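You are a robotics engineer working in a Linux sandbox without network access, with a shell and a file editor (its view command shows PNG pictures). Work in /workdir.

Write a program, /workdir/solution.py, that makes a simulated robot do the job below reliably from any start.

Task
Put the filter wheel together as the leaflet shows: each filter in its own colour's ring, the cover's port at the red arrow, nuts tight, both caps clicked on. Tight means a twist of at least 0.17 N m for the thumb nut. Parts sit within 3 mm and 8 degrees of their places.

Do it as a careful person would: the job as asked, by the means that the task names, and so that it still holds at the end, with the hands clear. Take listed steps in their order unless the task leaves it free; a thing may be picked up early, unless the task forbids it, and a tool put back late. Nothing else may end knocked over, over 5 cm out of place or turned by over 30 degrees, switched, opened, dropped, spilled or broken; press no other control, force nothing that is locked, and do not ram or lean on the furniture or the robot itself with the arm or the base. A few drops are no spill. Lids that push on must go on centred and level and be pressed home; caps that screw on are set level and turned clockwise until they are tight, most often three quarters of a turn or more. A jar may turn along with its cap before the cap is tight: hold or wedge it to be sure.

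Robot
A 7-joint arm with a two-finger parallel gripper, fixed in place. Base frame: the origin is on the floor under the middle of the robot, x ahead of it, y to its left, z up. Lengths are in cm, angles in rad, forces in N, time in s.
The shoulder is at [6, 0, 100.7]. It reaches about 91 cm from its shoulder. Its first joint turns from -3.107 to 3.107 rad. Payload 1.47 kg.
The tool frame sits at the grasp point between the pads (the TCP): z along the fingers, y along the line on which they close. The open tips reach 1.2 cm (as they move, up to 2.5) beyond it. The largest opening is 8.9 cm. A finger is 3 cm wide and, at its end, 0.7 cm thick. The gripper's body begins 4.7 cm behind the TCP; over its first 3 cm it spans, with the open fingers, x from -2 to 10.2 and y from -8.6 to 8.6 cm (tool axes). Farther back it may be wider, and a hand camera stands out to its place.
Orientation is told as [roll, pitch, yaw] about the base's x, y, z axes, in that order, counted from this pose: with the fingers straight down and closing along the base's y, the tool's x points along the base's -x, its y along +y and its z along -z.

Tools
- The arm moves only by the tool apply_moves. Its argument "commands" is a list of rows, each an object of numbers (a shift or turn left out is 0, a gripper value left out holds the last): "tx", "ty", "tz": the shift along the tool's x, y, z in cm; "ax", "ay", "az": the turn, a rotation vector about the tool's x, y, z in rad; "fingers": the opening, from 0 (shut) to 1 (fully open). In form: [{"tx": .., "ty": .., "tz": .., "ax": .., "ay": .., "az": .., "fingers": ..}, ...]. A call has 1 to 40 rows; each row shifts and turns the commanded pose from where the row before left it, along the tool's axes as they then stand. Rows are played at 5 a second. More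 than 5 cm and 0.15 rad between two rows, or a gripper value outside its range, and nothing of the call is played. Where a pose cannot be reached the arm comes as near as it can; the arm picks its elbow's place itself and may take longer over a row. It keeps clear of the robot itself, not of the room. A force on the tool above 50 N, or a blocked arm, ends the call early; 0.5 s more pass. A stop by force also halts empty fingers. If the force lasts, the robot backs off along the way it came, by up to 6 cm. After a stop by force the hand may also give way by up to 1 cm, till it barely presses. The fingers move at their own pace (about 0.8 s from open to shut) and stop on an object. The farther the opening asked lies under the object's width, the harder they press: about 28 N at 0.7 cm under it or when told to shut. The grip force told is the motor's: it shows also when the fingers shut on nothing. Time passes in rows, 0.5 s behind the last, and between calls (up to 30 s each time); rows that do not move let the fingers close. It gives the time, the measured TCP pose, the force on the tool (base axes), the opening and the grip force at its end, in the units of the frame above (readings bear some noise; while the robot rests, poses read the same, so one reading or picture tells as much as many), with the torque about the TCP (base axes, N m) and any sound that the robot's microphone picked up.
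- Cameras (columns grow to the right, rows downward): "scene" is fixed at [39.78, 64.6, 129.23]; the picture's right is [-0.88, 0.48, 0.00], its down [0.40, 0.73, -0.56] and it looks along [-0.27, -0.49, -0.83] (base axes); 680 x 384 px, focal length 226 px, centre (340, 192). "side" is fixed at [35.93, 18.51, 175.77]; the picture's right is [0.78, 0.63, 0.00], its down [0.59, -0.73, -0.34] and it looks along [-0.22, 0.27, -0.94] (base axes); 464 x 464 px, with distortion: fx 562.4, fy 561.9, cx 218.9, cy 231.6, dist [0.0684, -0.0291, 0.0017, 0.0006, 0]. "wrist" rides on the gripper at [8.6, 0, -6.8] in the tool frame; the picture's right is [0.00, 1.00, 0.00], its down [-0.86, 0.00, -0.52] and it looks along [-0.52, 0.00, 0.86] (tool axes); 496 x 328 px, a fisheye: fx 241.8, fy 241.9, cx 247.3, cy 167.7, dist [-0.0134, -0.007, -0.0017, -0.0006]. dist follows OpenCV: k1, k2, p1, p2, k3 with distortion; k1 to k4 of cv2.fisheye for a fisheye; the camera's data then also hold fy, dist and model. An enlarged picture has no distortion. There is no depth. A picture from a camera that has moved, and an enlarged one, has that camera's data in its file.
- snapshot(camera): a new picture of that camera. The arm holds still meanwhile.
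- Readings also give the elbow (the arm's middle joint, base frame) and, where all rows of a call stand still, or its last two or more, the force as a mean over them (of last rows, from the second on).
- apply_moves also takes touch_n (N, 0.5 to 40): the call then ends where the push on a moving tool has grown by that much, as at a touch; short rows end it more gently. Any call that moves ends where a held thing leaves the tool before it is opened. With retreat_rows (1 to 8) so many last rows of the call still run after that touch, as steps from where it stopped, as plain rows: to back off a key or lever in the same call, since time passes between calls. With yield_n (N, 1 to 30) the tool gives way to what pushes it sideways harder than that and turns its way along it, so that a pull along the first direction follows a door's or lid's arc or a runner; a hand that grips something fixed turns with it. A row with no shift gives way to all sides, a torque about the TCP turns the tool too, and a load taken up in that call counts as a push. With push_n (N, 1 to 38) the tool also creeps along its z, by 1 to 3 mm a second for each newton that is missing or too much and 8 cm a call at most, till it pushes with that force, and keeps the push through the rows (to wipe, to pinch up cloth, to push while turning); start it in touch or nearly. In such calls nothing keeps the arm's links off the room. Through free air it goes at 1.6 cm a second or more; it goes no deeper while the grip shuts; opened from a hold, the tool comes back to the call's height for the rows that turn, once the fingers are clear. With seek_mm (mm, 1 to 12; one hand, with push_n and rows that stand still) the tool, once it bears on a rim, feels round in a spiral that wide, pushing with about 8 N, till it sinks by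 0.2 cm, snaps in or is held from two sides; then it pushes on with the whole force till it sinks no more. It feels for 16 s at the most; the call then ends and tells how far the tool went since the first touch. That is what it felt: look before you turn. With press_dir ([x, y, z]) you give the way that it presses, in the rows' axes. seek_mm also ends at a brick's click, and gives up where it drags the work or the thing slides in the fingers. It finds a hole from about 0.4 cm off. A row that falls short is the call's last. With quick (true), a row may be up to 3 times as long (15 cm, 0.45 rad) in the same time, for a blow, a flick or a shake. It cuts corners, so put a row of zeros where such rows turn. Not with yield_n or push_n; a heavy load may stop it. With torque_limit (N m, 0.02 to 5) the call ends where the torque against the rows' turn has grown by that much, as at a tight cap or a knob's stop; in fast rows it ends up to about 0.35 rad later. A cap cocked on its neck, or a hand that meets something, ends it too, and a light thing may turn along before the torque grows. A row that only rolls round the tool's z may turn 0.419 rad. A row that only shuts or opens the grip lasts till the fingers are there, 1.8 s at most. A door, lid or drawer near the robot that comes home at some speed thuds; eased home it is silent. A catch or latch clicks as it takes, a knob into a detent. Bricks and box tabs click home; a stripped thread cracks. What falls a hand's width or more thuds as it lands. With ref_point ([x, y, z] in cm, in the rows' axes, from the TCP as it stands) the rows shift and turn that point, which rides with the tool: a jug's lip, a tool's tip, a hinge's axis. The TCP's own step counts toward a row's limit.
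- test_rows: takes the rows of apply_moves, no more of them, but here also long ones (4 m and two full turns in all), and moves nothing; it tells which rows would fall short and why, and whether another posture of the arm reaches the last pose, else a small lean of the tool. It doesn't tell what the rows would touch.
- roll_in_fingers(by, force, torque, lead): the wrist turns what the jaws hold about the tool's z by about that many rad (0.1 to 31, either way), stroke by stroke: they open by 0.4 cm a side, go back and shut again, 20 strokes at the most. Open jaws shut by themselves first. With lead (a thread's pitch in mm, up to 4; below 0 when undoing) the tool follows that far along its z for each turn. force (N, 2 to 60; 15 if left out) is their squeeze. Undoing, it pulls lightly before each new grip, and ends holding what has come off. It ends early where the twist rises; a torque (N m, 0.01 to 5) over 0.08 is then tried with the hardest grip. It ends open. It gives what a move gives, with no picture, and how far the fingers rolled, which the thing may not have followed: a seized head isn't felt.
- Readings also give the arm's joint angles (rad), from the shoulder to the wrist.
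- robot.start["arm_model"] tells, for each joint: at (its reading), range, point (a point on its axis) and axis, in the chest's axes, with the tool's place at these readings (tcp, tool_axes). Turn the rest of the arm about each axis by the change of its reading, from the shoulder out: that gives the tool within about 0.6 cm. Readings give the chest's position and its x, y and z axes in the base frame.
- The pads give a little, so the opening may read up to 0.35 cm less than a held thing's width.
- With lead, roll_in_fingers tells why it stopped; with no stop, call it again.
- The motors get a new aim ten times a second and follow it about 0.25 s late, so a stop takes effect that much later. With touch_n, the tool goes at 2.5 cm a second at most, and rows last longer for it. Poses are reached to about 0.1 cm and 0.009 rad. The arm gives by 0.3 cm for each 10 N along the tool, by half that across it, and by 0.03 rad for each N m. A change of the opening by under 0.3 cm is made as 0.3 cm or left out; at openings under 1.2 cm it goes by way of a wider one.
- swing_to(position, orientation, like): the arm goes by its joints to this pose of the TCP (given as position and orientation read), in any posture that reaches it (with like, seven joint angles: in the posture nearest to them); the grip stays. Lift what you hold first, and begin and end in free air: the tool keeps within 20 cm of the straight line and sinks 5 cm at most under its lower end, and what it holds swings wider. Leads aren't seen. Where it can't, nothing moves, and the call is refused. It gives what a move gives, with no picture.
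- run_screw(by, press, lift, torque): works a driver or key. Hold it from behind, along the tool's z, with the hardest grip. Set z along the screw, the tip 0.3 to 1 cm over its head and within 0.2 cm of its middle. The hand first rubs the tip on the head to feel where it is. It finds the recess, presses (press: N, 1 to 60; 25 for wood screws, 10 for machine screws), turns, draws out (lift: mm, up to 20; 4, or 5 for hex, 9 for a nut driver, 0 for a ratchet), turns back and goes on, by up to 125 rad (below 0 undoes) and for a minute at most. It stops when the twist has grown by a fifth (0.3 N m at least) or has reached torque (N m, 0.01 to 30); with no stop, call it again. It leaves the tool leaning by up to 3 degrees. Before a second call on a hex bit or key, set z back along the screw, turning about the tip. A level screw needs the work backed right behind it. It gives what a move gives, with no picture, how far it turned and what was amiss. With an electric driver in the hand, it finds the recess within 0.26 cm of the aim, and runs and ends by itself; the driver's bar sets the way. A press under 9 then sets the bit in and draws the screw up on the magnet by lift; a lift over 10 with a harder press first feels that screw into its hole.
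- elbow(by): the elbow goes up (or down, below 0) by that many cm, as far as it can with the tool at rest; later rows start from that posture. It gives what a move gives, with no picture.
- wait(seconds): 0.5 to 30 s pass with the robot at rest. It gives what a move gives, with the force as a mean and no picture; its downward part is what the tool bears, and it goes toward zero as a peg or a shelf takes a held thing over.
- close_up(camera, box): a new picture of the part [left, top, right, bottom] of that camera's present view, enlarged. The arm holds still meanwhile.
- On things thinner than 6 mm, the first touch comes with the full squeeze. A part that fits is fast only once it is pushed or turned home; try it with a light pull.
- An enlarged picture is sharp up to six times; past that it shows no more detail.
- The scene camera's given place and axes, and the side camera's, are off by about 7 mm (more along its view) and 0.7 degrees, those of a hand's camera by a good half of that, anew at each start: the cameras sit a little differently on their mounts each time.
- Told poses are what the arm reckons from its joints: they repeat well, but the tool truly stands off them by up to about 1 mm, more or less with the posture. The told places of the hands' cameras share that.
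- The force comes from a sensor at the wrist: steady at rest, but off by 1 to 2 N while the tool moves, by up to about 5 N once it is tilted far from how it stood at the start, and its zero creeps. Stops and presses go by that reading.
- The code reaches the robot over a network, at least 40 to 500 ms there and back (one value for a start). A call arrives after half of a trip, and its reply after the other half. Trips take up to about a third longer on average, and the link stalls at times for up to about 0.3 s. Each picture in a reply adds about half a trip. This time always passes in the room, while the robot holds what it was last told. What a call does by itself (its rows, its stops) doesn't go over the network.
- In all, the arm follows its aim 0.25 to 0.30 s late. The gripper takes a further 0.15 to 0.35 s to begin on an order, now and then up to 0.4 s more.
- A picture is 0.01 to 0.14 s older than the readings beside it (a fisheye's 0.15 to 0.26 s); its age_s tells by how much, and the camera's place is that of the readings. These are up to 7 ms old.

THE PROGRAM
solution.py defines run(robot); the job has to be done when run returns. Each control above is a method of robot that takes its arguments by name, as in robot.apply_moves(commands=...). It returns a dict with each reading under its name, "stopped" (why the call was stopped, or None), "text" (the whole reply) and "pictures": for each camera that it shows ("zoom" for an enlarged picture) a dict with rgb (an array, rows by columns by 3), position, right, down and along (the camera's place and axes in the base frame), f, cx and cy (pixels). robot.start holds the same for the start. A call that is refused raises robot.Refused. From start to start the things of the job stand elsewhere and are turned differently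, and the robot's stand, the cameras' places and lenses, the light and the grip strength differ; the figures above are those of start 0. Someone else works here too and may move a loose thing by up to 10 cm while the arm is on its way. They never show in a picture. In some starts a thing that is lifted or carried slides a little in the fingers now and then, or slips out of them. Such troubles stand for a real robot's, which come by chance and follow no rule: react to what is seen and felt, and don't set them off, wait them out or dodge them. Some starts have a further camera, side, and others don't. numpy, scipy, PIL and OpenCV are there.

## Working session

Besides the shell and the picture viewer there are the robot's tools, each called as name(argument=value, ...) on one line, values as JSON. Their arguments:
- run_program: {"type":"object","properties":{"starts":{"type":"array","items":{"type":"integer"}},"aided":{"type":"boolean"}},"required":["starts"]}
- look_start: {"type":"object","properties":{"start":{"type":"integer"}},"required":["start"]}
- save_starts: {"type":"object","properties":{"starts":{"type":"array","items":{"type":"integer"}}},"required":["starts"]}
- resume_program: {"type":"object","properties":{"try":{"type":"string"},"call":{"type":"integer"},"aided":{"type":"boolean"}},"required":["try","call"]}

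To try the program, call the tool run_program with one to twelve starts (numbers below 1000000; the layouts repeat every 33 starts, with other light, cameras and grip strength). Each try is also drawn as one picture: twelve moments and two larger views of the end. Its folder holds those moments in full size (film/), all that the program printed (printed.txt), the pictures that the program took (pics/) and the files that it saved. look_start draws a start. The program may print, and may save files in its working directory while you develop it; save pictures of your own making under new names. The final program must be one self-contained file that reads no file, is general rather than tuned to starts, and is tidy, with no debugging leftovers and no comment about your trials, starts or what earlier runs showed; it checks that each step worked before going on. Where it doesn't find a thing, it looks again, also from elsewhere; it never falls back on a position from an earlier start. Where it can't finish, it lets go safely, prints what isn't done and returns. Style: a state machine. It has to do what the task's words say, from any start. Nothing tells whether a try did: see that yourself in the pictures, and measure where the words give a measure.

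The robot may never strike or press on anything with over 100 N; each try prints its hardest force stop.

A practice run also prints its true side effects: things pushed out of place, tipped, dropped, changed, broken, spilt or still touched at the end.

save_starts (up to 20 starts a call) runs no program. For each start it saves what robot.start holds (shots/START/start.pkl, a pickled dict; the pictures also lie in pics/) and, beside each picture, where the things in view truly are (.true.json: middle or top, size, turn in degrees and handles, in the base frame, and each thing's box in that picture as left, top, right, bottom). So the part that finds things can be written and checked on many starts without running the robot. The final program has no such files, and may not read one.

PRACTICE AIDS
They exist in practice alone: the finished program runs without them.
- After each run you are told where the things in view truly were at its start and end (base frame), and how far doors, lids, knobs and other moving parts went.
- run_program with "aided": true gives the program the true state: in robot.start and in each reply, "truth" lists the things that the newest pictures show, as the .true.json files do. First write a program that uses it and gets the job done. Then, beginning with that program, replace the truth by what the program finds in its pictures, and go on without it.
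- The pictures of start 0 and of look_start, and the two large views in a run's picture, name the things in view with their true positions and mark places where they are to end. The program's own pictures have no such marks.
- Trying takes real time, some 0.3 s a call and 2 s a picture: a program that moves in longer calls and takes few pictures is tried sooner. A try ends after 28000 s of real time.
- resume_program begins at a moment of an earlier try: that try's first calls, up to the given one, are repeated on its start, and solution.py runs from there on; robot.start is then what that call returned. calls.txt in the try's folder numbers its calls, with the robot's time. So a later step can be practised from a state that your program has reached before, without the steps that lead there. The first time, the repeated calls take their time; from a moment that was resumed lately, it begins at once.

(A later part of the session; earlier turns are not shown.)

```bash
cd /workdir && cat src/50_bench.py
```

```text
# --------------------------------------------------------------------- bench

class Part:
    """A part of the kit, where it last rested, and whether it is taken to be there still."""

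    def __init__(self, kind, pose, colour=None):
        self.kind, self.pose, self.colour = kind, pose, colour
        self.there, self.mounted = True, False

    @property
    def tipped(self):
        return self.pose.tilt > 0.15


class Bench:
    """What is known of the bench: its height, the parts, the leaflet, and the spots where things have stood."""

    def __init__(self):
        self.height, self.leaflet, self.parts, self.spots = None, None, [], []

    def all(self, kind):
        return [part for part in self.parts if part.kind is kind]

    def the(self, kind):
        return self.all(kind)[0]

    @property
    def known(self):
        return [part for part in self.parts if (self.the(BASE) if part.mounted else part).there]

    @property
    def mounted(self):
        return [part for part in self.parts if part.mounted]

    @property
    def large(self):
        return [part for part in self.parts if not part.kind.is_round]

    @property
    def incomplete(self):
        """Whether some of the small parts have never been seen."""
        return any(len(self.all(kind)) < KIT[kind] for kind in SMALL)

    def lacks(self, kind):
        return sum(part.there for part in self.all(kind)) < KIT[kind]

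    def askew(self, part):
        """Whether a small part is tipped over, or a large one does not lie flat on the bench."""
        return part.tipped or not part.kind.is_round and (part.pose.tilt > 0.03 or part.pose.p[2] > self.height + 1)

    def obstacles(self, *without):
        things = [(part.kind.shape, part.pose) for part in self.known if part not in without]
        return things + ([(LEAFLET, self.leaflet)] if self.leaflet else [])

    def clearance(self, points, *without):
        """For each point, how far it is from the nearest thing."""
        room = np.full(points.shape[:-1], np.inf)
        for shape, pose in self.obstacles(*without):
            room = np.minimum(room, shape.distance(pose.inv(points)))
        return room

    @property
    def top(self):
        """The height of the highest part."""
        return max([self.height + STUD_TOP] + [part.pose(part.kind.outline)[:, 2].max() for part in self.parts])

    def assembly(self):
        """The base with all that is mounted on it, as it shows from above."""
        base = self.the(BASE).pose
        shape = sum((part.kind.shape.at(base.inv @ part.pose) for part in self.mounted), BASE.shape + Shape())
        shape.rows = shape.rows[~shape.hides(shape.points, 100 * UP, -0.03)]
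        return shape

    def note(self, kind, pose, colour=None):
        """Keeps a part that was seen: a new one, or one that was missing. Filters are told apart by their colours."""
        def unlikeness(part):
            return 0.1 * part.there + (np.linalg.norm(part.colour - colour) if kind is FILTER else 0)

        loose = [part for part in self.all(kind) if not part.mounted]
        if len(self.all(kind)) < KIT[kind]:
            self.parts.append(Part(kind, pose, colour))
            self.spots.append(pose.p)
        elif loose and not min(loose, key=unlikeness).there:
            self.move(min(loose, key=unlikeness), pose)

    def note_leaflet(self, pose, eye):
        """Keeps the leaflet's pose, and forgets what were only its drawings of small parts."""
        self.leaflet = pose
        real = ~LEAFLET.hides(pose.inv(self.spots), pose.inv(eye), 0.0) | [part in self.large for part in self.parts]
        self.parts, self.spots = (list(itertools.compress(items, real)) for items in (self.parts, self.spots))

    def move(self, part, pose):
        """Sets a part's pose; what is mounted goes along with the base."""
        for other in self.mounted if part.kind is BASE else ():
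            other.pose = pose @ part.pose.inv @ other.pose
        part.pose, part.there = pose, True

    def shift_assembly(self, by):
        self.move(self.the(BASE), self.the(BASE).pose.shifted(by))


class Scout:
    """Finds things with the hand's camera, and takes the hand across the bench without touching them."""

    LOOKOUT_RISE = 17.0  # of the camera, above the shoulder
    CIRCLE_HEIGHT = 1.3  # at which the tops of the small parts are sought
    NEAREST, FARTHEST = 28.0, 86.0  # from the shoulder, for a part that the hand can still take
    HEADROOM = 2.5  # above the highest part, for the empty hand
    CARRY_HEIGHT, CARRY_MARGIN = 2.0, 1.2  # of a load, above the bench and from other things

    def __init__(self, arm, camera, bench):
        self.arm, self.camera, self.bench = arm, camera, bench
        self.first_bearing = arm.bearing(arm.tool.p)

    # ---- moving about

    def cruise_height(self, load=None):
        """The tool's height at which the fingers, or the points of its load, pass over every part."""
        hang = 2.5 if load is None else max(2.5, load[:, 2].max())
        return self.bench.top + self.HEADROOM + hang

    def detour(self, start, goal, outline):
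        """Waypoints from start to goal that keep `outline` (tool's frame) off the leaflet."""
        if self.bench.leaflet is None:
            return [start, goal]
        arm = self.arm
        inner = arm.point(42.0, (arm.bearing(start.p) + arm.bearing(goal.p)) / 2, max(start.p[2], goal.p[2]))
        ways = [[], [Pose(start.p, goal.R)], [Pose(goal.p, start.R)], [Pose(inner, start.R), Pose(inner, goal.R)]]

        def room(poses):
            return LEAFLET.distance(self.bench.leaflet.inv(np.concatenate([pose(outline) for pose in poses]))).min()

        enough = min(3.0, room([start, goal]) - 0.1)
        return [start, *max(ways, key=lambda way: min(enough, room(arm.path([*way, goal], 5.0, 0.3, start)))), goal]

    def route(self, goal, load=None, start=None):
        """Waypoints to `goal`: up, across, and no further down than the cruise height."""
        ends = (pose.at_height(max(pose.p[2], self.cruise_height(load))) for pose in (start or self.arm.aim, goal))
        return self.detour(*ends, hand_outline(6.0) if load is None else np.r_[hand_outline(6.0), load])

    def low_route(self, goal, load):
        """Waypoints that carry a load close above the bench, rising only over what is in the way."""
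        outline, start = np.r_[hand_outline(self.arm.opening), load], self.arm.aim
        floor = self.bench.height + self.CARRY_HEIGHT - (load @ start.R.T)[:, 2].min()
        heights = np.arange(floor, self.cruise_height(load), 0.5)
        first, *others = self.detour(start.at_height(floor), goal.at_height(floor), outline)
        poses, needs = self.arm.path(others, 2.0, start=first), []
        for pose in poses:
            points = pose.at_height(0)(outline[(outline @ pose.R.T)[:, 2] < 8]) + heights[:, None, None] * UP
            needs.append(np.max(heights[self.bench.clearance(points).min(1) < self.CARRY_MARGIN] + 0.5, initial=floor))
        needs[0], needs[-1] = max(needs[0], start.p[2]), max(needs[-1], goal.p[2])
        hill = np.minimum(np.maximum.accumulate(needs), np.maximum.accumulate(needs[::-1])[::-1])
        index = np.arange(len(poses))
        ramps = (hill - 3.0 * np.maximum(np.abs(index[:, None] - index) - 1, 0)).max(1)
        return [pose.at_height(z) for pose, z in zip(poses, ramps)]

    def travel(self, goal, load=None, opening=None):
        self.arm.go(*self.route(goal, load), opening=opening)

    def take_posture(self):
        """High above the bench, swings the elbow to where it has room for all that follows."""
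        arm, height = self.arm, self.arm.shoulder[2] + 6
        bearing = np.clip(arm.bearing(arm.tool.p), 0.0, 1.3)
        stage = hand_down(arm.point(46.0, bearing, height), bearing - np.pi)
        arm.move(arm.drawn_in, arm.drawn_in.at_height(max(height, arm.aim.p[2])), stage)
        arm.swing(stage)

    def hover(self, point, height, yaws=(0.0,)):
        """Stands the tool over a point, at the first of the yaws (from the roll-free one) that can be reached."""
        point = self.arm.within(point + height * UP, 64.0)
        for attempt in range(2):
            for yaw in yaws:
                goal = hand_down(point, self.arm.roll_free_yaw(point) + yaw)
                if self.arm.can_reach(*self.route(goal)):
                    return self.travel(goal)
            if not attempt:
                self.take_posture()
        raise Trouble("the arm cannot get over that place")

    # ---- looking at one thing

    def fit_part(self, view, part, starts, slack, **options):
        return best_fit([view.behind(self.bench.obstacles(part))], part.kind.shape, starts, slack, **options)

    def confirm(self, part, near=False):
        """Takes a close look at where a part should rest and corrects its pose; False if it is not there.

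        The arm's reckoning of height drifts across the bench, which only a look from `near` can mend.
        """
        pose, spin = part.pose, 0 if part.kind.is_round and not part.tipped else 0.05
        lean = 0.03 * self.bench.askew(part)
        view = self.camera.close(pose(part.kind.outline))
        ray = view.camera.p - pose(part.kind.middle)
        ray = ray / ray[2]
        rises, give = (np.linspace(-0.4, 0.4, 9), 0.04) if near else ((0.0,), 0.3)
        wide = (0.35, 0.2, 0.12, 0.08, 0.05)
        for spread, reaches, enough in (((0.0,), wide, 0.85), ((-0.1, 0.0, 0.1), wide[2:], 0.75),
                                        ((-0.4, 0.0, 0.4), wide, 0.55 if part.tipped else 0.62)):
            starts = [pose.shifted([x, y, 0] + rise * ray) for x in spread for y in spread for rise in rises]
            result = self.fit_part(view, part, starts, (1, 1, give, lean, lean, spin), reaches=reaches)
            if result.support > enough:
                self.bench.move(part, result.pose if near else result.pose.shifted((pose.p - result.pose.p)[2] * ray))
                return True
        part.there = False
        return False

    # ---- searching

    def find_height(self, view):
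        """Seeks the disc at all distances from the camera, which gives the bench's height."""
        rings = Shape()
        rings.rows = DISC.shape.rows[DISC.shape.points[:, 2] == DISC_TOP]
        yaws = np.radians(np.arange(0, 60, 10))
        shapes = [rings.at(upright((0, 0, 0), yaw)) for yaw in yaws]
        score, place, index = max((locate(view, shapes, view.camera.p - drop * UP, 0.7 * drop, 0.007 * drop)[0]
                                   for drop in 28 * 1.06 ** np.arange(15)), key=lambda peak: peak[0])
        if score > 0.45:
            pose = fit([view], DISC.shape, upright(place, yaws[index]), (2, 2, 3, 0, 0, 0.2), (0.6, 0.4, 0.3, 0.2)).pose
            result = fit([self.camera.close(pose(DISC.outline))], DISC.shape, pose, (1, 1, 1, 0, 0, 0.1))
            if result.support > 0.65:
                self.bench.height = result.pose.p[2]
                self.bench.note(DISC, result.pose)

    def find_large(self, view, kind):
        """Seeks the base, the disc or the cover; the disc's yaw comes out only to a sixth of a turn."""
        shape, yaws = kind.shape, np.radians(np.arange(0, 60 if kind is DISC else 360, 6))
        if kind is BASE and self.bench.all(BASE):
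            shape, yaws = self.bench.assembly(), self.bench.the(BASE).pose.yaw + np.radians(np.arange(-78, 80, 6))
        shapes = [shape.at(upright((0, 0, 0), yaw)) for yaw in yaws]
        centre = np.r_[view.camera.p[:2], self.bench.height]
        for score, place, index in locate(view, shapes, centre, 0.75 * (view.camera.p[2] - centre[2]), 0.4, 3):
            rough = fit([view], shape, upright(place, yaws[index]), (1, 1, 0.2, 0, 0, 0.1), (0.8, 0.5, 0.3, 0.2))
            if score > 0.3 and rough.support > 0.4 and rough.count > 0.4 * len(shape.points):
                result = fit([self.camera.close(rough.pose(kind.outline))], shape, rough.pose, (1, 1, 0.2, 0, 0, 0.1))
                if result.support > 0.65 and abs(result.pose.p[2] - centre[2]) < 1.0:
                    return self.bench.note(kind, result.pose.at_height(centre[2]))

    def find_leaning(self, view, part):
        """Seeks the disc or the cover round about where it fell, whatever it leans or lies on."""
        kind, centre = part.kind, np.r_[part.pose.p[:2], self.bench.height + 4.0]
        yaws = np.radians(np.arange(0, 60 if kind is DISC else 360, 12))
        starts = locate_leaning(view.behind(self.bench.obstacles()), kind.shape, yaws, centre, 16)
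        rough = self.fit_part(view, part, starts, (1, 1, 2, 0.15, 0.15, 0.15), reaches=(0.8, 0.5, 0.3, 0.2))
        if rough.support > 0.5:
            view = self.camera.close(rough.pose(kind.outline))
            result = self.fit_part(view, part, [rough.pose], [1] * 3 + [0.05] * 3)
            if result.support > 0.75:
                self.bench.move(part, result.pose)

    def identify(self, place):
        """Takes a close look at a circle, the top or the foot of something, and keeps that if it is a small part."""
        view = self.camera.close(place + 3 * DUST_CAP.outline).behind(self.bench.obstacles())
        away = (place - view.camera.p) * [1, 1, 0] * self.CIRCLE_HEIGHT / (view.camera.p - place)[2]
        starts = [Pose(place + share * away + [x, y, 0])
                  for share in (0, 0.5, 1) for x, y in ((0, 0), (0.3, 0), (-0.3, 0), (0, 0.3), (0, -0.3))]
        fits = {kind: best_fit([view], kind.shape, starts, (1, 1, 0.05, 0, 0, 0), reaches=(0.3, 0.2, 0.1))
                for kind in SMALL}
        kind = max(fits, key=lambda kind: fits[kind].support * fits[kind].count ** 0.25)
        pose = fits[kind].pose.at_height(place[2])
        if fits[kind].support > 0.7 and view.sees(pose(kind.outline * [1, 1, 0] + kind.height * UP)).mean() > 0.8:
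            self.keep([view], kind, pose)

    def keep(self, views, kind, pose):
        colour = tint_of(views, kind, pose)
        if colour is not None:
            self.bench.note(kind, pose, colour)

    def circles(self, view, kinds):
        """The free places on the bench where the view shows a circle as large as one of those kinds."""
        shapes = [Shape().rim(kind.radius, self.CIRCLE_HEIGHT, count=40) for kind in kinds]
        centre = np.r_[view.camera.p[:2], self.bench.height]
        drop = view.camera.p[2] - centre[2]
        for score, place, _ in locate(view.behind(self.bench.obstacles()), shapes, centre, 0.75 * drop, drop / 260, 24):
            if score > 0.5 and self.bench.clearance(place + 0.5 * UP) > 0.5:
                yield place

    def colour_spots(self, view, part):
        """Where the view shows a spot of the part's colour: its middle, and the height of what it lies on."""
        bench, eye = self.bench, view.camera.p
        centre = np.r_[eye[:2], bench.height]
        for score, place, _ in locate_colour(view, part.colour, part.kind.radius, centre, 0.8 * (eye - centre)[2], 14):
            sight = np.linspace(eye, place, 300)
            hit = sight[np.argmax((bench.clearance(sight) < 0) | (sight[:, 2] < bench.height + 0.01))]
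            if score > 0.08 and bench.clearance(hit, *bench.large) > 0.2:
                yield hit + 0.9 * (eye - hit) / (eye - hit)[2], hit[2]

    def find_stray(self, view, part):
        """Seeks a small part that has left its place, however it lies and whatever it lies on."""
        circles = [(place + part.kind.middle, place[2]) for place in self.circles(view, [part.kind])]
        spots = sorted(self.colour_spots(view, part), key=lambda spot: np.linalg.norm((spot[0] - part.pose.p)[:2]))
        for middle, floor in circles[:2] + spots[:5]:
            if not part.there and self.NEAREST < self.arm.reach(middle) < self.FARTHEST:
                self.examine(part.kind, middle, floor)

    def examine(self, kind, middle, floor):
        """Looks closely at what may be a part of that kind, and then from three sides, and keeps it if it is one."""
        def look():
            return self.camera.close(middle + Box([-1] * 3, [1] * 3).outline() * (kind.radius + 0.8))

        result, views = fit_any_way_up([look().behind(self.bench.obstacles())], kind, middle, floor), []
        if result.support < 0.5:
            return
        middle = result.pose(kind.middle)
        for yaw in (2.0, 0.0, -2.0):
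            self.hover(middle, 0.0, (yaw, yaw / 2, 0.0))
            views.append(look().behind(self.bench.obstacles()))
        result = fit_any_way_up(views, kind, middle, result.pose(kind.outline)[:, 2].min())
        pose, middle = result.pose, result.pose(kind.middle)
        if kind is FILTER and pose.tilt > np.pi / 2:  # its two ends are alike
            pose = pose @ kind.end_for_end
        if kind in CAPS:
            pose = closed_end_as_top(views, kind, pose)
        if result.support > 0.62 and result.count > 80 and self.bench.clearance(middle, *self.bench.large) > 0.3:
            self.keep(views, kind, pose if pose.tilt > 0.15 else Pose(middle - kind.middle))

    def find_leaflet(self, views):
        base, ring = self.bench.the(BASE).pose, heading(np.linspace(0, 2 * np.pi, 60))
        paper = np.concatenate([view.colours(base(7 * ring + BASE_TOP * UP)) for view in views])
        views = [view.behind(self.bench.obstacles()) for view in views]
        bench = np.concatenate([view.colours(base(14 * ring)) for view in views])
        score, pose = locate_leaflet(views, base.p, *(np.median(tint(colours), 0) for colours in (bench, paper)))
        if score > 1.95:
            result = fit(views, LEAFLET, pose, (1, 1, 0, 0, 0, 0.03), (0.8, 0.6, 0.4, 0.3))
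            if result.support > 0.5:
                self.bench.note_leaflet(result.pose, views[-1].camera.p)

    def take_stock(self, views):
        """Seeks whatever the kit still lacks in the last of the wide views, taken from where the hand stands."""
        for kind in (BASE, DISC, COVER):
            if self.bench.lacks(kind):
                self.find_large(views[-1].behind(self.bench.obstacles()), kind)
        if self.bench.leaflet is None and not self.bench.lacks(BASE):
            self.find_leaflet(views)
        if self.bench.incomplete:
            for place in self.circles(views[-1], SMALL):
                if self.bench.incomplete:
                    self.identify(place)
        for part in self.bench.parts:
            if part.kind.is_round and not part.there:
                self.find_stray(views[-1], part)

    def survey(self):
        """Looks the bench over from high up, working outwards from what is known, until nothing is missing."""
        bench, arm, views = self.bench, self.arm, []
        for sweep, reach in enumerate((52.0, 59.0, 42.0)):
            bearings = self.first_bearing + np.radians(np.arange(-150, 151, 30) + 10 * sweep)
            left = list(bearings[np.abs(bearings) < 2.1])
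            while left and (any(map(bench.lacks, KIT)) or (bench.leaflet is None and len(views) < 6)):
                seen = [arm.bearing(spot) for spot in bench.spots]
                bearing = left.pop(int(np.argmin(np.abs(np.array(left) - np.mean(seen or [self.first_bearing])))))
                if len(seen) > 8 and np.abs(np.array(seen) - bearing).min() > 0.7:
                    continue
                eye = arm.point(reach, bearing, arm.shoulder[2] + self.LOOKOUT_RISE)
                lookout = self.camera.looking_down(eye, bearing - np.pi / 2)
                way = arm.drawn_in.at_height(max(arm.aim.p[2], lookout.p[2] - 4)), lookout
                if not arm.can_reach(*way):
                    continue
                arm.go(*way)
                views.append(self.camera.wide())
                if bench.height is None:
                    self.find_height(views[-1])
                    if bench.height is None:
                        continue
                    left = [other for other in bearings if other != bearing and abs(other) < 2.1]
                self.take_stock(views)
        return not any(map(bench.lacks, KIT))

    def seek(self, part):
        """Seeks a missing part around its last place, from three sides, and then all over the bench."""
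        for yaw in (0.0, 1.6, -1.6):
            self.hover(np.r_[part.pose.p[:2], self.bench.height], 26.0, (yaw, 0.0))
            view = self.camera.wide()
            self.take_stock([view])
            if not part.there and part.kind in (DISC, COVER):
                self.find_leaning(view, part)
            if part.there:
                return True
        self.survey()
        return part.there
```

```bash
cd /workdir && sed -n 1,360p src/60_job.py
```

```text
# ----------------------------------------------------------------------- job

class Step:
    """One part and its seat.

    `seat` is the part's final pose in the frame of `host`. The part meets it `mouth` cm higher, and goes in
    freely until it is `rest` cm short of it.
    """

    def __init__(self, name, part, host, seat, mouth, rest=0.0):
        self.name, self.part, self.host, self.seat, self.mouth, self.rest = name, part, host, seat, mouth, rest


class State(enum.Enum):
    SURVEY = enum.auto()
    READ_DISC = enum.auto()
    READ_BASE = enum.auto()
    APPROACH = enum.auto()
    GRASP = enum.auto()
    BRING_NEARER = enum.auto()
    TURN_OVER = enum.auto()
    CARRY = enum.auto()
    ALIGN = enum.auto()
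    INSERT = enum.auto()
    PRESS = enum.auto()
    TAMP = enum.auto()
    START_NUT = enum.auto()
    TIGHTEN = enum.auto()
    CHECK = enum.auto()
    FINISH_STEP = enum.auto()
    RECOVER = enum.auto()
    SEARCH = enum.auto()
    REVIEW = enum.auto()
    RETIRE = enum.auto()
    DONE = enum.auto()


def yellowness(colours):
    return tint(colours) @ [0.5, 0.87]


class Job:
    """The state machine. Each state is the method of its name, which returns the next state or raises Trouble."""

    ATTEMPTS = 12  # setbacks in one step before giving up
    TOUCH = 5.0  # N
    UPRIGHT_REACH = 69.5  # from the shoulder, with the fingers straight down
    LEAST_LEAN, MOST_LEAN = -0.4, 1.26  # at which the camera and the wrist still clear the bench
    GIVE = 0.015  # cm for each N across the tool
    NUT_PITCH = 0.1
    NUT_TWISTS = (0.25, 0.215, 0.185)  # N m; the lower ones are for a grip that slips at the higher

    def __init__(self, robot):
        self.robot, self.arm, self.bench = robot, Arm(robot), Bench()
        self.camera = Camera(self.arm)
        self.scout = Scout(self.arm, self.camera, self.bench)
        self.state, self.ring_colours = State.SURVEY, None
        self.all_steps = self.steps = None  # the latter holds those that are still to do
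        self.take = None  # the tool's pose for the grip, in the part's frame
        self.hold = None  # the held part's pose in the tool's frame
        self.failed_grips = []
        self.place_yaw, self.after_grasp = 0.0, State.CARRY
        self.setbacks = self.misses = 0
        self.tamped = self.assembly_in_doubt = False

    def run(self):
        while self.state is not State.DONE:
            try:
                self.state = getattr(self, self.state.name.lower())()
            except (Trouble, self.robot.Refused, ValueError) as trouble:
                print(f"{self.step.name if self.steps else 'looking round'}: {trouble}")
                self.assembly_in_doubt |= State.CARRY.value <= self.state.value <= State.CHECK.value
                self.state = State.DONE if self.state is State.RETIRE else self.set_back(State.RECOVER)
        left = ["all of it"] if self.steps is None else [step.name for step in self.steps]
        print("Not done: " + ", ".join(left) if left else "The filter wheel is put together.")

    def set_back(self, state):
        self.setbacks += 1
        return state if self.setbacks < self.ATTEMPTS else State.RETIRE

    @property
    def step(self):
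        return self.steps[0]

    @property
    def part(self):
        return self.step.part

    @property
    def kind(self):
        return self.part.kind

    @property
    def seat(self):
        return upright(self.step.host.pose(self.step.seat.p), self.step.host.pose.yaw + self.step.seat.yaw)

    # ---- getting to know the kit

    def survey(self):
        arm = self.arm
        self.scout.take_posture()
        for yaw in (0.0, 1.0, -1.0):
            arm.go(hand_down(arm.aim.p, hand_yaw(arm.aim) + yaw), opening=4.4)
            if calibrate_on_fingers(self.camera.close(arm.tool(finger_edges(arm.opening).points)), arm.opening):
                break
        if not self.scout.survey():
            print("Not found: " + ", ".join(kind.name for kind in KIT if self.bench.lacks(kind)))
            return State.RETIRE
        return State.READ_DISC

    def visit(self, part, height, yaws=(0.0, 1.0, -1.0)):
        """Stands over a part and confirms it there, seeking it first if it has moved."""
        for _ in range(3):
            self.scout.hover(part.pose.p, height, yaws)
            if self.scout.confirm(part):
                return
            if not self.scout.seek(part):
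                break
        raise Trouble(f"the {part.kind.name} is not to be found")

    def circle(self, part):
        """Turns the hand over the disc or the cover; gives the views that show it, and its pose in each."""
        self.visit(part, 0.0)
        middle, views, poses = hand_yaw(self.arm.aim), [], []
        starts = [part.pose.shifted([x, y, 0]) for x, y in itertools.product((-0.7, -0.35, 0, 0.35, 0.7), repeat=2)]
        for yaw in (-1.7, 0.0, 1.7):
            self.scout.travel(hand_down(self.arm.within(part.pose.p, 64.0), middle + yaw))
            view = self.camera.close(part.pose(part.kind.outline)).behind(self.bench.obstacles(part))
            result = best_fit([view], part.kind.shape, starts, (1, 1, 1, 0.02, 0.02, 0.1), reaches=(0.35, 0.2, 0.1))
            if result.support > 0.6:
                views.append(view)
                poses.append(result.pose)
        if len(views) < 2:
            raise Trouble(f"the {part.kind.name} is not where it was")
        return views, poses

    def read_disc(self):
        """Views of the disc from three sides calibrate the camera and show the pin hole and the rings' colours."""
        disc = self.bench.the(DISC)
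        views, poses = self.circle(disc)
        result = calibrate_on_part(views, DISC.shape, poses)
        if result.support < 0.7:
            raise Trouble("the views of the disc do not agree")
        self.bench.height = result.pose.p[2]
        disc.pose = self.turn_to_pin_hole(views, upright(result.pose.p, result.pose.yaw))
        for part in self.bench.parts:
            part.pose = part.pose.at_height(self.bench.height)
        paint = 1.73 * heading(np.linspace(0, 2 * np.pi, 40)) + DISC_TOP * UP
        self.ring_colours = [own_tint(np.concatenate([view.colours(disc.pose(paint + centre)) for view in views]))
                             for centre in RING_RADIUS * heading(RING_ANGLES)]
        return State.READ_BASE

    @staticmethod
    def turn_to_pin_hole(views, pose):
        """Of the six poses that fit the disc's rings, the one that fits the brass ring too."""
        brass = 0.38 * heading(np.linspace(0, 2 * np.pi, 24)) + [PIN_RADIUS, 0, DISC_TOP]
        views = [view.behind([(Shape(DISC.shape.solids[1]), pose)]) for view in views]
        poses = [pose @ upright((0, 0, 0), angle) for angle in SIXTHS]
        scores = [np.mean([yellowness(view.colours(pose(brass))).sum() / 24 for view in views]) for pose in poses]
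        if max(scores) < np.median(scores) + 0.1:
            raise Trouble("the disc's brass ring does not show")
        return poses[int(np.argmax(scores))]

    def read_base(self):
        """Finds the red arrow, which tells the base's front from its back, and the drive pin."""
        base = self.bench.the(BASE)
        arrows = [[(x, side * y, BASE_TOP) for x in (-0.15, 0, 0.15) for y in (7.5, 7.3, 7.1)] for side in (-1, 1)]
        pins = PIN_RADIUS * heading(SIXTHS) + (PLATE_TOP + np.linspace(0.2, 1.0, 5))[:, None, None] * UP
        arrow_scores = pin_scores = 0
        for yaw in (0.8, -0.8):
            self.visit(base, 19.0, (yaw, -yaw, 0.0))
            view = self.camera.close(base.pose(BASE.outline))
            arrow_scores += np.array([tint(view.colours(base.pose(arrow)))[:, 0].sum() for arrow in arrows])
            view = self.camera.close(base.pose(1.5 * DUST_CAP.outline + PLATE_TOP * UP))
            pin_scores += yellowness(view.sample(view.pixels(base.pose(pins)))).mean(0)
        if pin_scores.max() < np.median(pin_scores) + 0.15 or abs(arrow_scores[0] - arrow_scores[1]) < 0.5:
            raise Trouble("the base's drive pin or red arrow does not show")
        pin = SIXTHS[pin_scores.argmax()]
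        if arrow_scores[1] > arrow_scores[0]:
            base.pose, pin = base.pose @ upright((0, 0, 0), np.pi), pin + np.pi
        self.all_steps = self.lay_down_steps(pin)
        self.steps, self.setbacks = list(self.all_steps), 0
        return State.APPROACH

    def lay_down_steps(self, pin):
        """The steps in the leaflet's order, with the drive pin at that angle on the base."""
        bench, filters = self.bench, self.bench.all(FILTER)
        base, disc, cover = bench.the(BASE), bench.the(DISC), bench.the(COVER)
        _, order = linear_sum_assignment([[np.linalg.norm(part.colour - ring) for part in filters]
                                          for ring in self.ring_colours])
        steps = [Step("disc onto the shaft", disc, base, upright(PLATE_TOP * UP, pin), SHAFT_TOP - PLATE_TOP),
                 Step("shaft cap", bench.the(SHAFT_CAP), disc, Pose(HUB_TOP * UP), 0.94, 0.24)]
        for number, (index, angle) in enumerate(zip(order, RING_ANGLES), 1):
            pocket = Pose(RING_RADIUS * heading(angle) + POCKET_FLOOR * UP)
            steps.append(Step(f"filter {number}", filters[index], disc, pocket, 0.52, 0.05))
        steps.append(Step("cover", cover, base, Pose(BASE_TOP * UP), 2.1))
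        for number, (nut, x) in enumerate(zip(bench.all(NUT), (POST_X, -POST_X)), 1):
            steps.append(Step(f"thumb nut {number}", nut, base, Pose((x, 0, BASE_TOP + COVER_TOP)), 0.9, 0.66))
        steps.append(Step("dust cap", bench.the(DUST_CAP), cover, Pose(PORT + (PORT_TOP - 0.94) * UP), 0.94, 0.14))
        return steps

    # ---- fetching a part

    def gripping(self, pose, yaw, lean=0.0):
        """The tool's pose that grips the part standing at `pose`; a leaning hand uses its fingers' lower corner."""
        kind, yaw = self.kind, yaw - pose.yaw
        if not lean:
            return pose @ hand_down(kind.grip + tip_depth(kind.width) * UP, yaw)
        grip = 0.2 * UP if kind.is_round else kind.grip
        return pose @ hand_down(grip + 0.5 * np.sin(lean) * UP, yaw, lean) @ Pose((1.0, 0, -tip_depth(kind.width)))

    def gripping_tipped(self, yaw, lean, jut):
        """The grip on a part that juts so far beyond the fingers' rear edge, as long as its middle is on the pads.

        The hand leans back only so far that the pads still hold.
        """
        kind, pose, tips = self.kind, self.part.pose, tip_depth(self.kind.width)
        middle, outline = pose(kind.middle), pose(kind.outline)
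        back = min(1.0, 1.4 + jut - ((outline - middle) @ heading(yaw)).max())
        grip = hand_down(middle, yaw, lean) @ Pose((back, 0, 0.6 - tips))
        grip = grip.raised(max(0, outline[:, 2].min() - grip(hand_outline(kind.width))[:, 2].min()))
        on_pads = np.mean(grip.inv(pose(kind.core))[:, 2] < tips - 0.3)
        return grip if on_pads > 0.4 or lean >= 0 else self.gripping_tipped(yaw, lean + 0.05, jut)

    def way_in(self, grip):
        """The direction from which the fingers come to a grip."""
        return -grip.R[:, 2] if self.after_grasp is State.TURN_OVER else UP

    def awkwardness(self, grips, opening):
        """For each of the tool's poses at one place, how close it comes to other things or to the wrist's limit.

        A grip that has failed there before counts as awkward too.
        """
        outline, middle = hand_outline(opening), self.arm.roll_free_yaw(grips[0].p)
        points = np.array([grip(outline) + np.multiply.outer([[0.6], [2.5], [4.4]], self.way_in(grip))
                           for grip in grips])
        room = np.minimum(self.bench.clearance(points, self.part), points[..., 2] - self.bench.height).min((1, 2))
        rolls = np.abs([wrap(hand_yaw(grip) - middle) for grip in grips])
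        failures = [sum(np.linalg.norm(grip.R - failed.R) < 0.7 and np.linalg.norm(grip.p - failed.p) < 2
                        for failed in self.failed_grips) for grip in grips]
        return 12 * np.maximum(0.7 - room, 0) ** 2 + np.maximum(rolls - 1.3, 0) ** 2 + 6 * np.array(failures)

    def hemmed_in(self):
        """Whether other things leave no room to take a small part from straight above."""
        grips = [self.gripping(self.part.pose, yaw) for yaw in np.radians(np.arange(0, 360, 10))]
        return self.kind.is_round and self.awkwardness(grips, self.kind.width + 1.2).min() > 5

    def upright_grips(self):
        """Ways to take the part and to seat it, the best first: the grip, and the hand's yaw at the seat."""
        kind, pose, seat = self.kind, self.part.pose, self.seat
        turns = np.radians(np.arange(0, 360, 10))
        take_yaws, place_yaws = pose.yaw + turns, seat.yaw + turns
        grips = [self.gripping(pose, yaw) for yaw in take_yaws]
        take = self.awkwardness(grips, kind.width + 1.2)
        place = self.awkwardness([self.gripping(seat, yaw) for yaw in place_yaws], kind.width + 0.7)
        if kind is NUT:
            place = 2 * wrap(place_yaws - self.arm.roll_free_yaw(seat.p) - 2.0) ** 2  # leaves room to start the nut
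        if kind is COVER:
            take = take + 12 * np.sin(turns) ** 2  # jaws that close towards its middle keep it level
        costs = take[:, None] + place + 0.05 * np.abs(wrap(take_yaws[:, None] - place_yaws))
        if not kind.is_round:
            costs = costs + 1e3 * (1 - np.eye(len(turns)))
        for _ in range(5):
            i, j = np.unravel_index(costs.argmin(), costs.shape)
            yield grips[i], place_yaws[j]
            near_take, near_place = (np.abs(wrap(turns - turns[k])) < 0.5 for k in (i, j))
            costs = costs + 3 * near_take[:, None] + 3 * near_place

    def leaning_grips(self):
        """Ways to take a far part with the hand leaning outwards, the least lean first."""
        pose, turns = self.part.pose, np.radians(np.arange(-40, 41, 10))
        for lean in (0.2, 0.35, 0.5, 0.65, 0.8):
            grips = [self.gripping(pose, yaw, lean) for yaw in self.arm.bearing(pose.p) - np.pi + turns]
            yield grips[np.argmin(self.awkwardness(grips, self.kind.width + 1.2) + 2 * turns ** 2)], None

    def righting(self, hold):
        """The hand's lean at which a part held that way comes nearest to upright, and the tilt that is left.

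        A part that gets only a little beyond lying on its side is laid on its side, or it would rock back.
        """
        level, ends = np.arctan2(hold.R[0, 2], -hold.R[2, 2]), 2 if self.kind is FILTER else 1
        leans = np.clip([level - np.pi, level, level + np.pi], self.LEAST_LEAN, self.MOST_LEAN)
        tilts = np.abs(wrap(ends * (leans - level))) / ends
        lean, tilt = leans[tilts.argmin()], tilts.min()
        return lean - np.sign(lean) * max(0, np.pi / 2 - tilt) * (tilt > 1.1), tilt

    def righting_grips(self):
        """Ways to take a tipped part, best with its top towards the camera: laying the hand over then raises that."""
        pose = self.part.pose
        turns = np.radians(np.arange(0, 360, 15 if np.sin(pose.tilt) < 0.14 else 180))
        yaws = np.arctan2(-pose.R[1, 2], -pose.R[0, 2]) + turns
        grips = [self.gripping_tipped(yaw, lean, jut)
                 for jut, lean, yaw in itertools.product((0.2, 2.0), (self.LEAST_LEAN, 0.0, 0.3, 0.6), yaws)]
        costs = self.awkwardness(grips, self.kind.width + 1.2)
        costs += [4 * self.righting(grip.inv @ pose)[1] for grip in grips]
        return [(grips[index], None) for index in np.argsort(costs)[:16:1 + len(turns) // 12]]

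    def plan(self):
        """Chooses a grip from which the arm can go on to the seat, or else stand the part up or bring it nearer."""
        arm, route, pose = self.arm, self.scout.route, self.part.pose
        grips, self.after_grasp = self.upright_grips, State.CARRY
        if arm.reach(pose(self.kind.grip)) > self.UPRIGHT_REACH:
            grips, self.after_grasp = self.leaning_grips, State.BRING_NEARER
        if self.bench.askew(self.part) or self.hemmed_in():
            grips, self.after_grasp = self.righting_grips if self.kind.is_round else grips, State.TURN_OVER
        for attempt in range(2):
            for grip, self.place_yaw in grips():
                onward = [grip.shifted(1.5 * heading(arm.bearing(grip.p)))]
                if self.after_grasp is State.CARRY:
                    goal = self.gripping(self.seat, self.place_yaw)
                    onward = [*route(goal, (grip.inv @ pose)(self.kind.outline), grip), goal]
                if arm.can_reach(*route(grip), grip, *onward):
                    self.take = pose.inv @ grip
                    return grip
            if not attempt:
                self.scout.take_posture()
        self.part.there = False
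        raise Trouble("no way to reach both the part and its seat")

    def approach(self):
        part = self.part
        may_hide_it = not part.kind.is_round and (not part.there or self.bench.askew(part))
        if part.mounted or self.assembly_in_doubt and not may_hide_it:
            return State.REVIEW
        if not part.there:
            return State.SEARCH
        self.scout.travel(self.plan(), opening=self.kind.width + 1.2)
        if not self.scout.confirm(part):
            raise Trouble("the part is not where it was")
        return State.GRASP

    def holding(self):
        return self.arm.reading["grasp_force"] > 5 and -0.35 < self.arm.opening - self.kind.width < 0.25

    def check_hold(self):
        if not self.holding():
            self.hold, self.part.pose = None, self.part.pose.shifted((self.arm.tool.p - self.part.pose.p) * [1, 1, 0])
            raise Trouble("the part has slipped out of the fingers")

    def grasp(self):
        """Lowers the fingers round the part, looks once more, shuts them, and lifts it a little."""
        arm, part = self.arm, self.part
        grip = part.pose @ self.take
        out = self.way_in(grip)
        self.failed_grips.append(grip)
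        arm.go(grip.level_with(arm.aim, out), grip.shifted(0.7 * out), touch_n=self.TOUCH, step=0.5)
        if not self.scout.confirm(part, near=True):
            raise Trouble("the part is not where it was")
        grip = part.pose @ self.take
        arm.move(grip.level_with(arm.aim, out), grip, touch_n=self.TOUCH, step=0.2, still=3)
        if arm.tool.p[2] > grip.p[2] + 0.3:
            raise Trouble("the fingers met something on the way down")
        arm.set_fingers(self.kind.width - 1.0)
        if not self.holding():
            raise Trouble("the fingers did not close on the part")
        self.hold = arm.tool.inv @ part.pose
        self.hold.p[1] -= self.hold(self.kind.grip)[1]
        part.there, self.misses, self.tamped, self.failed_grips = False, 0, False, []
        if not self.lift(1.0) and np.linalg.norm(self.seat.inv(part.pose.p)[:2]) < 0.4:
            return self.leave_on_seat()
```

```bash
cd /workdir && sed -n 360,700p src/60_job.py
```

```text
            return self.leave_on_seat()
        return self.after_grasp

    def lift(self, by, way=UP):
        """Lifts the held part gently; False if something holds it down."""
        lifted = self.arm.move(self.arm.aim.shifted(by * way / way[2]), touch_n=self.TOUCH + 2, step=0.25)
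        self.check_hold()
        return lifted

    def leave_on_seat(self):
        """Lets go of a part that is fast on its seat already."""
        self.let_go(self.seat.raised(self.lift_of_part()))
        return State.TIGHTEN if self.kind is NUT else State.TAMP if self.kind.is_round else State.CHECK

    def let_go(self, pose, gap=0.7):
        self.arm.set_fingers(self.kind.width + gap)
        self.bench.move(self.part, pose)
        self.hold = None

    def free_spots(self, lean):
        """The tool's poses that set the held part on the bench, the nearest free ones within easy reach first."""
        arm, bench, middle = self.arm, self.bench, self.hold(self.kind.middle)
        outline = np.r_[hand_outline(self.kind.width + 1.2), self.hold(self.kind.outline), self.hold(self.kind.core)]
        wrist_hangs_low = lean is None and self.after_grasp is State.BRING_NEARER
        bulk = np.r_[outline, Box((-13, -5, -30), (0, 5, -19)).outline()] if wrist_hangs_low else outline
        here, goals, costs = arm.aim(middle), [], []
        for place in np.concatenate([np.linspace(here, spot, 9)[1:] for spot in bench.spots] + [[here]]):
            sideways = [hand_down(place, arm.bearing(place) + side, lean or 0.0) for side in (-np.pi / 2, np.pi / 2)]
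            crowded = self.part.tipped * max(0, 12 - bench.clearance(np.r_[place[:2], bench.height + 6]))
            for hand in [Pose(place, arm.aim.R)] if lean is None else sideways:
                goal = hand @ Pose(-middle)
                goals.append(goal.raised(bench.height - goal(outline)[:, 2].min()))
                cramped = max(0, 2.0 - bench.clearance(goals[-1](bulk)).min())
                far = arm.reach(goal(self.hold(self.kind.grip))) - self.UPRIGHT_REACH + (3 if lean is None else 11)
                effort = np.linalg.norm((place - here)[:2]) + 2 * np.linalg.norm(hand.R - arm.aim.R)
                costs.append(effort + 3 * crowded + 30 * (cramped + cramped ** 3 + max(0, far)))
        return [goals[index] for index in np.argsort(costs)]

    def set_down(self, route, lean=None):
        """Sets the held part on a free spot, with the hand as it is or laid over to one side by `lean`."""
        arm, load = self.arm, self.hold(self.kind.outline)
        for goal in self.free_spots(lean)[:60:4]:
            way = route(goal, load)
            if arm.can_reach(*way, goal):
                break
        else:
            raise Trouble("no free spot can be reached")
        arrived = arm.move(*way, step=2.0)
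        self.check_hold()
        if not arrived:
            raise Trouble("the way to a free spot was cut short")
        arm.move(goal.at_height(arm.aim.p[2]), goal.raised(-1.2), touch_n=self.TOUCH - 1, step=0.3)
        self.check_hold()
        pose, stands = goal @ self.hold, not self.part.tipped
        self.let_go(upright(pose.p, pose.yaw).at_height(self.bench.height), gap=2.0)
        self.part.there = stands

    def bring_nearer(self):
        self.set_down(self.scout.low_route)
        return self.set_back(State.APPROACH)

    def turn_over(self):
        """Sets a part that lay askew down on the bench, turned towards upright by a quarter turn at the most."""
        small, aim = self.kind.is_round, self.arm.aim
        height = (aim @ self.hold)(self.kind.outline)[:, 2].min() - self.bench.height
        if not small or height > BASE_TOP:  # it has to come clear of the posts, the shaft and the cover's ears
            if not self.lift(max(0.3, STUD_TOP + 0.5 - height), self.way_in(aim) if small else UP):
                raise Trouble("the part is caught on something")
        self.set_down(self.scout.low_route, self.righting(self.hold)[0])
        return self.set_back(State.RECOVER)

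    def carry(self):
        route = self.scout.low_route(self.seating(self.step.mouth + 2.5), self.hold(self.kind.outline))
        arrived = self.arm.move(*route, step=2.1, still=3)
        self.check_hold()
        if not arrived:
            raise Trouble("the way to the seat was cut short")
        self.arm.mind_elbow()
        return State.ALIGN

    # ---- seating it

    def seating(self, lift):
        """The tool's pose that holds the part upright, `lift` cm above its seat."""
        seat = self.seat
        if self.kind.is_round:
            seat = upright(seat.p, (hand_down(seat.p, self.place_yaw) @ self.hold).yaw)
        return seat.raised(lift) @ self.hold.inv

    def lift_of_part(self):
        """How far the held part is above its final place."""
        return self.seat.inv((self.arm.tool @ self.hold).p)[2]

    def measure_hold(self, view):
        """Finds how the part sits in the fingers, where it may have slid or turned."""
        kind, tool, free = self.kind, view.tool, not self.kind.is_round
        slack = (0.03, 0.02, 0.08, 0.004, 0.004, 0.01 * free)
        result = fit([view], kind.shape, tool @ self.hold, slack, (0.12, 0.08, 0.05), frame=tool.R)
        if result.support < 0.85:
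            middle = Pose(self.hold(kind.grip))
            slides = itertools.product(0.3 * np.arange(-2, 3), 0.3 * np.arange(-2, 4), (-0.1, 0, 0.1) if free else (0,))
            starts = [tool @ middle @ Pose((x, 0, z), turn(yaw * UP)) @ middle.inv @ self.hold for x, z, yaw in slides]
            slack = (0.3, 0.03 + 0.4 * free, 0.3, 0.004 + 0.02 * free, 0.05, 0.05 * free)
            slid = best_fit([view], kind.shape, starts, slack, reaches=(0.25, 0.15, 0.08, 0.05), frame=tool.R)
            result = slid if slid.support > result.support + 0.08 else result
        if result.support < 0.55:
            raise Trouble("it cannot be seen how the part sits in the fingers")
        self.hold = tool.inv @ result.pose

    def measure_seat(self, view):
        """Corrects the place of the assembly by what shows of it round the seat."""
        view = view.behind([(self.kind.shape, view.tool @ self.hold)])
        mark = {NUT: self.bench.the(COVER), COVER: self.bench.the(DISC)}.get(self.kind, self.step.host)
        slack = (0.2, 0.2, 0.06, 0, 0, 0.03 if mark.kind is DISC else 0.002)
        result = self.scout.fit_part(view, mark, [mark.pose], slack, reaches=(0.25, 0.15, 0.08, 0.05))
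        if result.count <= 30:
            return
        if result.support < 0.45:
            raise Trouble("the seat is not where it was")
        off = result.pose.p - mark.pose.p
        if self.kind is NUT:  # the cover has play on the studs, so only a larger miss tells of them
            off = unit(off) * max(0, np.linalg.norm(off) - 0.25)
        self.bench.shift_assembly(off)
        mark.pose = Pose(mark.pose.p, result.pose.R)

    def align(self):
        """Looks at the part and its seat together, and again from nearer, bringing the one straight above the other."""
        for lift, within in ((self.step.mouth + 1.2, 0.16), (self.step.mouth + 0.3, 0.05)):
            around = self.seat(self.kind.outline * [1.2, 1.2, 0] + 1.5 * unit(self.kind.outline * [1, 1, 0]))
            view = self.camera.close(np.r_[(self.arm.tool @ self.hold)(self.kind.outline), around])
            self.measure_hold(view)
            self.measure_seat(view)
            goal = self.seating(lift)
            above = goal.at_height(max(goal.p[2], self.arm.aim.p[2]))
            try:
                self.arm.go(above, goal, within=within, touch_n=self.TOUCH, step=0.5)
            finally:
                self.check_hold()
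        return State.INSERT

    def insert(self):
        arm, step, rest = self.arm, self.step, self.step.rest
        if self.kind is FILTER:
            rest = max(rest, step.mouth - (self.hold.p[2] - tip_depth(arm.opening)))  # the fingertips meet the disc
            if rest > step.mouth - 0.15:
                raise Trouble("the filter sits too high in the fingers")
        deep_enough = rest + min(0.22 if self.kind.is_round else 0.4, 0.6 * (step.mouth - rest))
        for push in (self.TOUCH + 3 * (not self.kind.is_round), self.TOUCH + 3):  # a chamfer may brake it once
            arm.move(self.seating(rest - 0.35), touch_n=push, step=0.15)
            if self.kind is NUT or not self.holding() or self.lift_of_part() <= deep_enough:
                break
        if self.misses and self.holding() and (self.kind is NUT or self.lift_of_part() > deep_enough):
            arm.note(self.robot.apply_moves(commands=[{"tz": 0.0}] * 5, push_n=8, seek_mm=3))
        self.check_hold()
        if self.kind is NUT and self.lift_of_part() < step.mouth + 0.3:
            return State.START_NUT
        if self.lift_of_part() > deep_enough + 0.05 * self.misses:
            return self.try_again("the part does not go in")
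        if self.kind in CAPS:
            return State.PRESS
        self.let_go(self.seat)
        return State.CHECK

    def try_again(self, reason):
        self.misses += 1
        if not self.lift(max(0.3, self.step.mouth + 2.5 - self.lift_of_part())):
            return self.leave_on_seat()
        self.arm.go(self.arm.aim)
        if self.misses > 2:
            raise Trouble(reason)
        return State.ALIGN

    def press(self):
        """Pushes a cap home while holding it, and listens for its click."""
        self.arm.move(self.arm.aim.raised(-1.0), touch_n=15, step=0.12)
        clicked = any(sound in str(self.arm.reading.get("heard")) for sound in ("snap", "click"))
        self.let_go(self.seat)
        return State.CHECK if clicked else State.TAMP

    def tamp(self):
        """Presses a part home from above, with the shut fingertips."""
        arm = self.arm
        top = hand_down(self.seat.p + (self.kind.height + tip_depth(0.0)) * UP, self.place_yaw)
        above = max(arm.aim.p[2], top.p[2] + 2.0)
        arm.go(arm.aim.at_height(above), top.at_height(above), top.raised(2.0), step=1.0)
        arm.set_fingers(0.0)
        arm.move(top.raised(-1.3), touch_n=8 if self.kind is FILTER else 28, step=0.15)
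        arm.go(top.raised(1.0), step=1.0)
        arm.set_fingers(self.kind.width + 0.7)
        self.tamped = True
        return State.CHECK

    def start_nut(self):
        """Turns the nut onto its stud without letting go, and makes sure by a light pull that it has caught."""
        arm, ease = self.arm, -0.06 * UP
        for _ in range(3):
            start = arm.aim.shifted(ease)
            axis = Pose((start @ self.hold).p)
            arm.move(*(axis @ upright(-angle / (2 * np.pi) * self.NUT_PITCH * UP, -angle) @ axis.inv @ start
                       for angle in np.arange(0, 1.41, 0.139)), still=3)
            ease = arm.force * [1, 1, 0] * self.GIVE
        arm.move(arm.aim.shifted(ease))
        if arm.move(arm.aim.raised(1.0), touch_n=4 + float(np.clip(arm.force[2], 0, 4)), step=0.08):
            return self.try_again("the nut does not catch its thread")
        self.check_hold()
        self.step.seat.p[:2] = self.step.host.pose.inv((arm.tool @ self.hold).p)[:2]  # the nut shows where the stud is
        return self.leave_on_seat()

    def tighten(self):
        """Rolls the nut down until the twist rises twice running."""
        arm, twists, stops = self.arm, list(self.NUT_TWISTS), 0
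        for _ in range(10):
            back = max(0, arm.joints[6] - 1.5)  # leaves the last joint room to turn on
            arm.go(hand_down(arm.aim.p, hand_yaw(arm.aim) + back))
            arm.mind_elbow()
            pose = self.find_on_seat(0.02)
            lift = self.seat.inv(pose.p)[2]
            if stops == 2:
                if lift > 0.3:
                    raise Trouble("the nut jams on its way down")
                return State.FINISH_STEP
            grip = self.gripping(upright(pose.p), hand_yaw(arm.aim))
            arm.go(grip.at_height(max(grip.p[2], arm.aim.p[2])), grip, within=0.07, step=1.0)
            by = np.clip(2 * np.pi * lift / self.NUT_PITCH + 5, 7, 31)
            arm.note(self.robot.roll_in_fingers(by=float(by), force=15, torque=twists[0], lead=10 * self.NUT_PITCH))
            stops = stops + 1 if "twist" in str(arm.reading["stopped"]) else 0
            if not stops and lift < 0.14 and len(twists) > 1:
                twists.pop(0)
        raise Trouble("the nut does not get tight")

    def find_on_seat(self, lean):
        """Looks for the part on or above its seat, if need be from other sides too, and gives its pose."""
        seat, kind, mouth = self.seat, self.kind, self.step.mouth
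        for look in range(3):
            if look:
                self.scout.hover(seat.p, 0.0, (0.8 * (-1) ** look, 0.0))
            view = self.camera.close(np.r_[seat(kind.outline), seat.raised(mouth)(kind.outline)])
            for spread, play, enough in (((0.0,), 0.06, 0.8), ((-0.25, 0.0, 0.25), 0.15, 0.6)):
                shifts = itertools.product(spread, spread, np.arange(0, mouth + 0.1, 0.25))
                starts = [seat.shifted(shift) for shift in shifts]
                slack = (play, play, 0.3, lean, lean, 0 if kind.is_round else 0.05)
                result = self.scout.fit_part(view, self.part, starts, slack, reaches=(0.2, 0.12, 0.08, 0.05))
                if result.support > enough:
                    self.bench.move(self.part, result.pose)
                    return result.pose
        self.part.pose, self.part.there = seat, False
        raise Trouble("the part is not on its seat")

    def check(self):
        """Lifts the hand off the part and sees whether that sits in its place."""
        self.arm.go(self.arm.aim.at_height(self.gripping(self.seat, 0.0).p[2] + 3.0), step=1.0)
        off = self.seat.inv @ self.find_on_seat(0.04)
        may_tamp = self.kind.is_round and not self.tamped
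        if may_tamp and (off.p[2] > 0.18 or off.tilt > 0.06):
            return State.TAMP
        turned = not self.kind.is_round and abs(off.yaw) > 0.08
        if np.linalg.norm(off.p[:2]) > 0.25 or off.p[2] > 0.3 or off.tilt > 0.1 or turned:
            raise Trouble("the part does not sit right")
        return State.FINISH_STEP

    def finish_step(self):
        self.part.pose = upright(self.part.pose.p, self.part.pose.yaw).at_height(self.seat.p[2])
        self.part.mounted, self.setbacks = True, 0
        self.steps.pop(0)
        return State.APPROACH if self.steps else State.RETIRE

    # ---- troubles and the end

    def clear_hand(self):
        """Puts back what the hand holds, and lifts it above all the parts."""
        if self.hold is not None and self.holding():
            if self.lift(1.5):
                self.set_down(self.scout.route)
            else:
                self.let_go(self.arm.tool @ self.hold)
        self.hold = None
        if self.steps and (self.arm.opening < self.kind.width or self.arm.reading["grasp_force"] > 5):
            self.arm.set_fingers(min(max(self.arm.opening, self.kind.width) + 1.0, Arm.FULL_OPENING))
        self.arm.mind_elbow()
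        if self.bench.height is not None:
            self.arm.go(self.arm.aim.at_height(max(self.arm.aim.p[2], self.scout.cruise_height())), step=2.0)

    def recover(self):
        self.clear_hand()
        return State.SURVEY if self.steps is None else State.APPROACH

    def search(self):
        """Finds the part again; the disc or the cover is then measured from three sides, since it may lean."""
        part = self.part
        if not self.scout.seek(part):
            raise Trouble("the part is not to be found")
        if not part.kind.is_round:
            try:
                views, poses = self.circle(part)
                pose = fit(views, part.kind.shape, poses[1], [1] * 3 + [0.05] * 3, (0.15, 0.1, 0.07, 0.05)).pose
                pose = pose if pose.tilt > 0.03 else upright(pose.p, pose.yaw)
                part.pose = self.turn_to_pin_hole(views, pose) if part.kind is DISC else pose
            except Trouble:
                part.there = False
                raise
        return State.APPROACH

    def review(self):
        """After a mishap, makes sure of the base's place, and of each filter again if the cover is to go on next."""
        base, scout = self.bench.the(BASE), self.scout
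        if self.part.mounted:
            scout.hover(self.seat.p, 0.0, (0.0, 1.0, -1.0))
            self.arm.set_fingers(self.kind.width + 0.7)
            self.part.mounted, self.tamped, self.place_yaw = False, False, hand_yaw(self.arm.aim)
            return State.CHECK
        scout.hover(base.pose.p, 19.0, (0.0, 1.0, -1.0))
        if not scout.confirm(base):
            scout.seek(base)
        base.there, self.assembly_in_doubt = True, False  # if it is not made out, something lies on it
        if self.kind is COVER:
            self.steps[:0] = [step for step in self.all_steps if step.part.kind is FILTER]
        return State.APPROACH

    def retire(self):
        """Leaves the hand empty and well above the bench."""
        arm = self.arm
        try:
            self.clear_hand()
        except Trouble:
            if self.hold is not None:
                arm.move(arm.aim.at_height(self.bench.height), touch_n=self.TOUCH, step=0.3)
                self.let_go(arm.tool @ self.hold)
            self.clear_hand()
        arm.go(arm.drawn_in.raised(6.0))
        return State.DONE


def run(robot):
    Job(robot).run()
```

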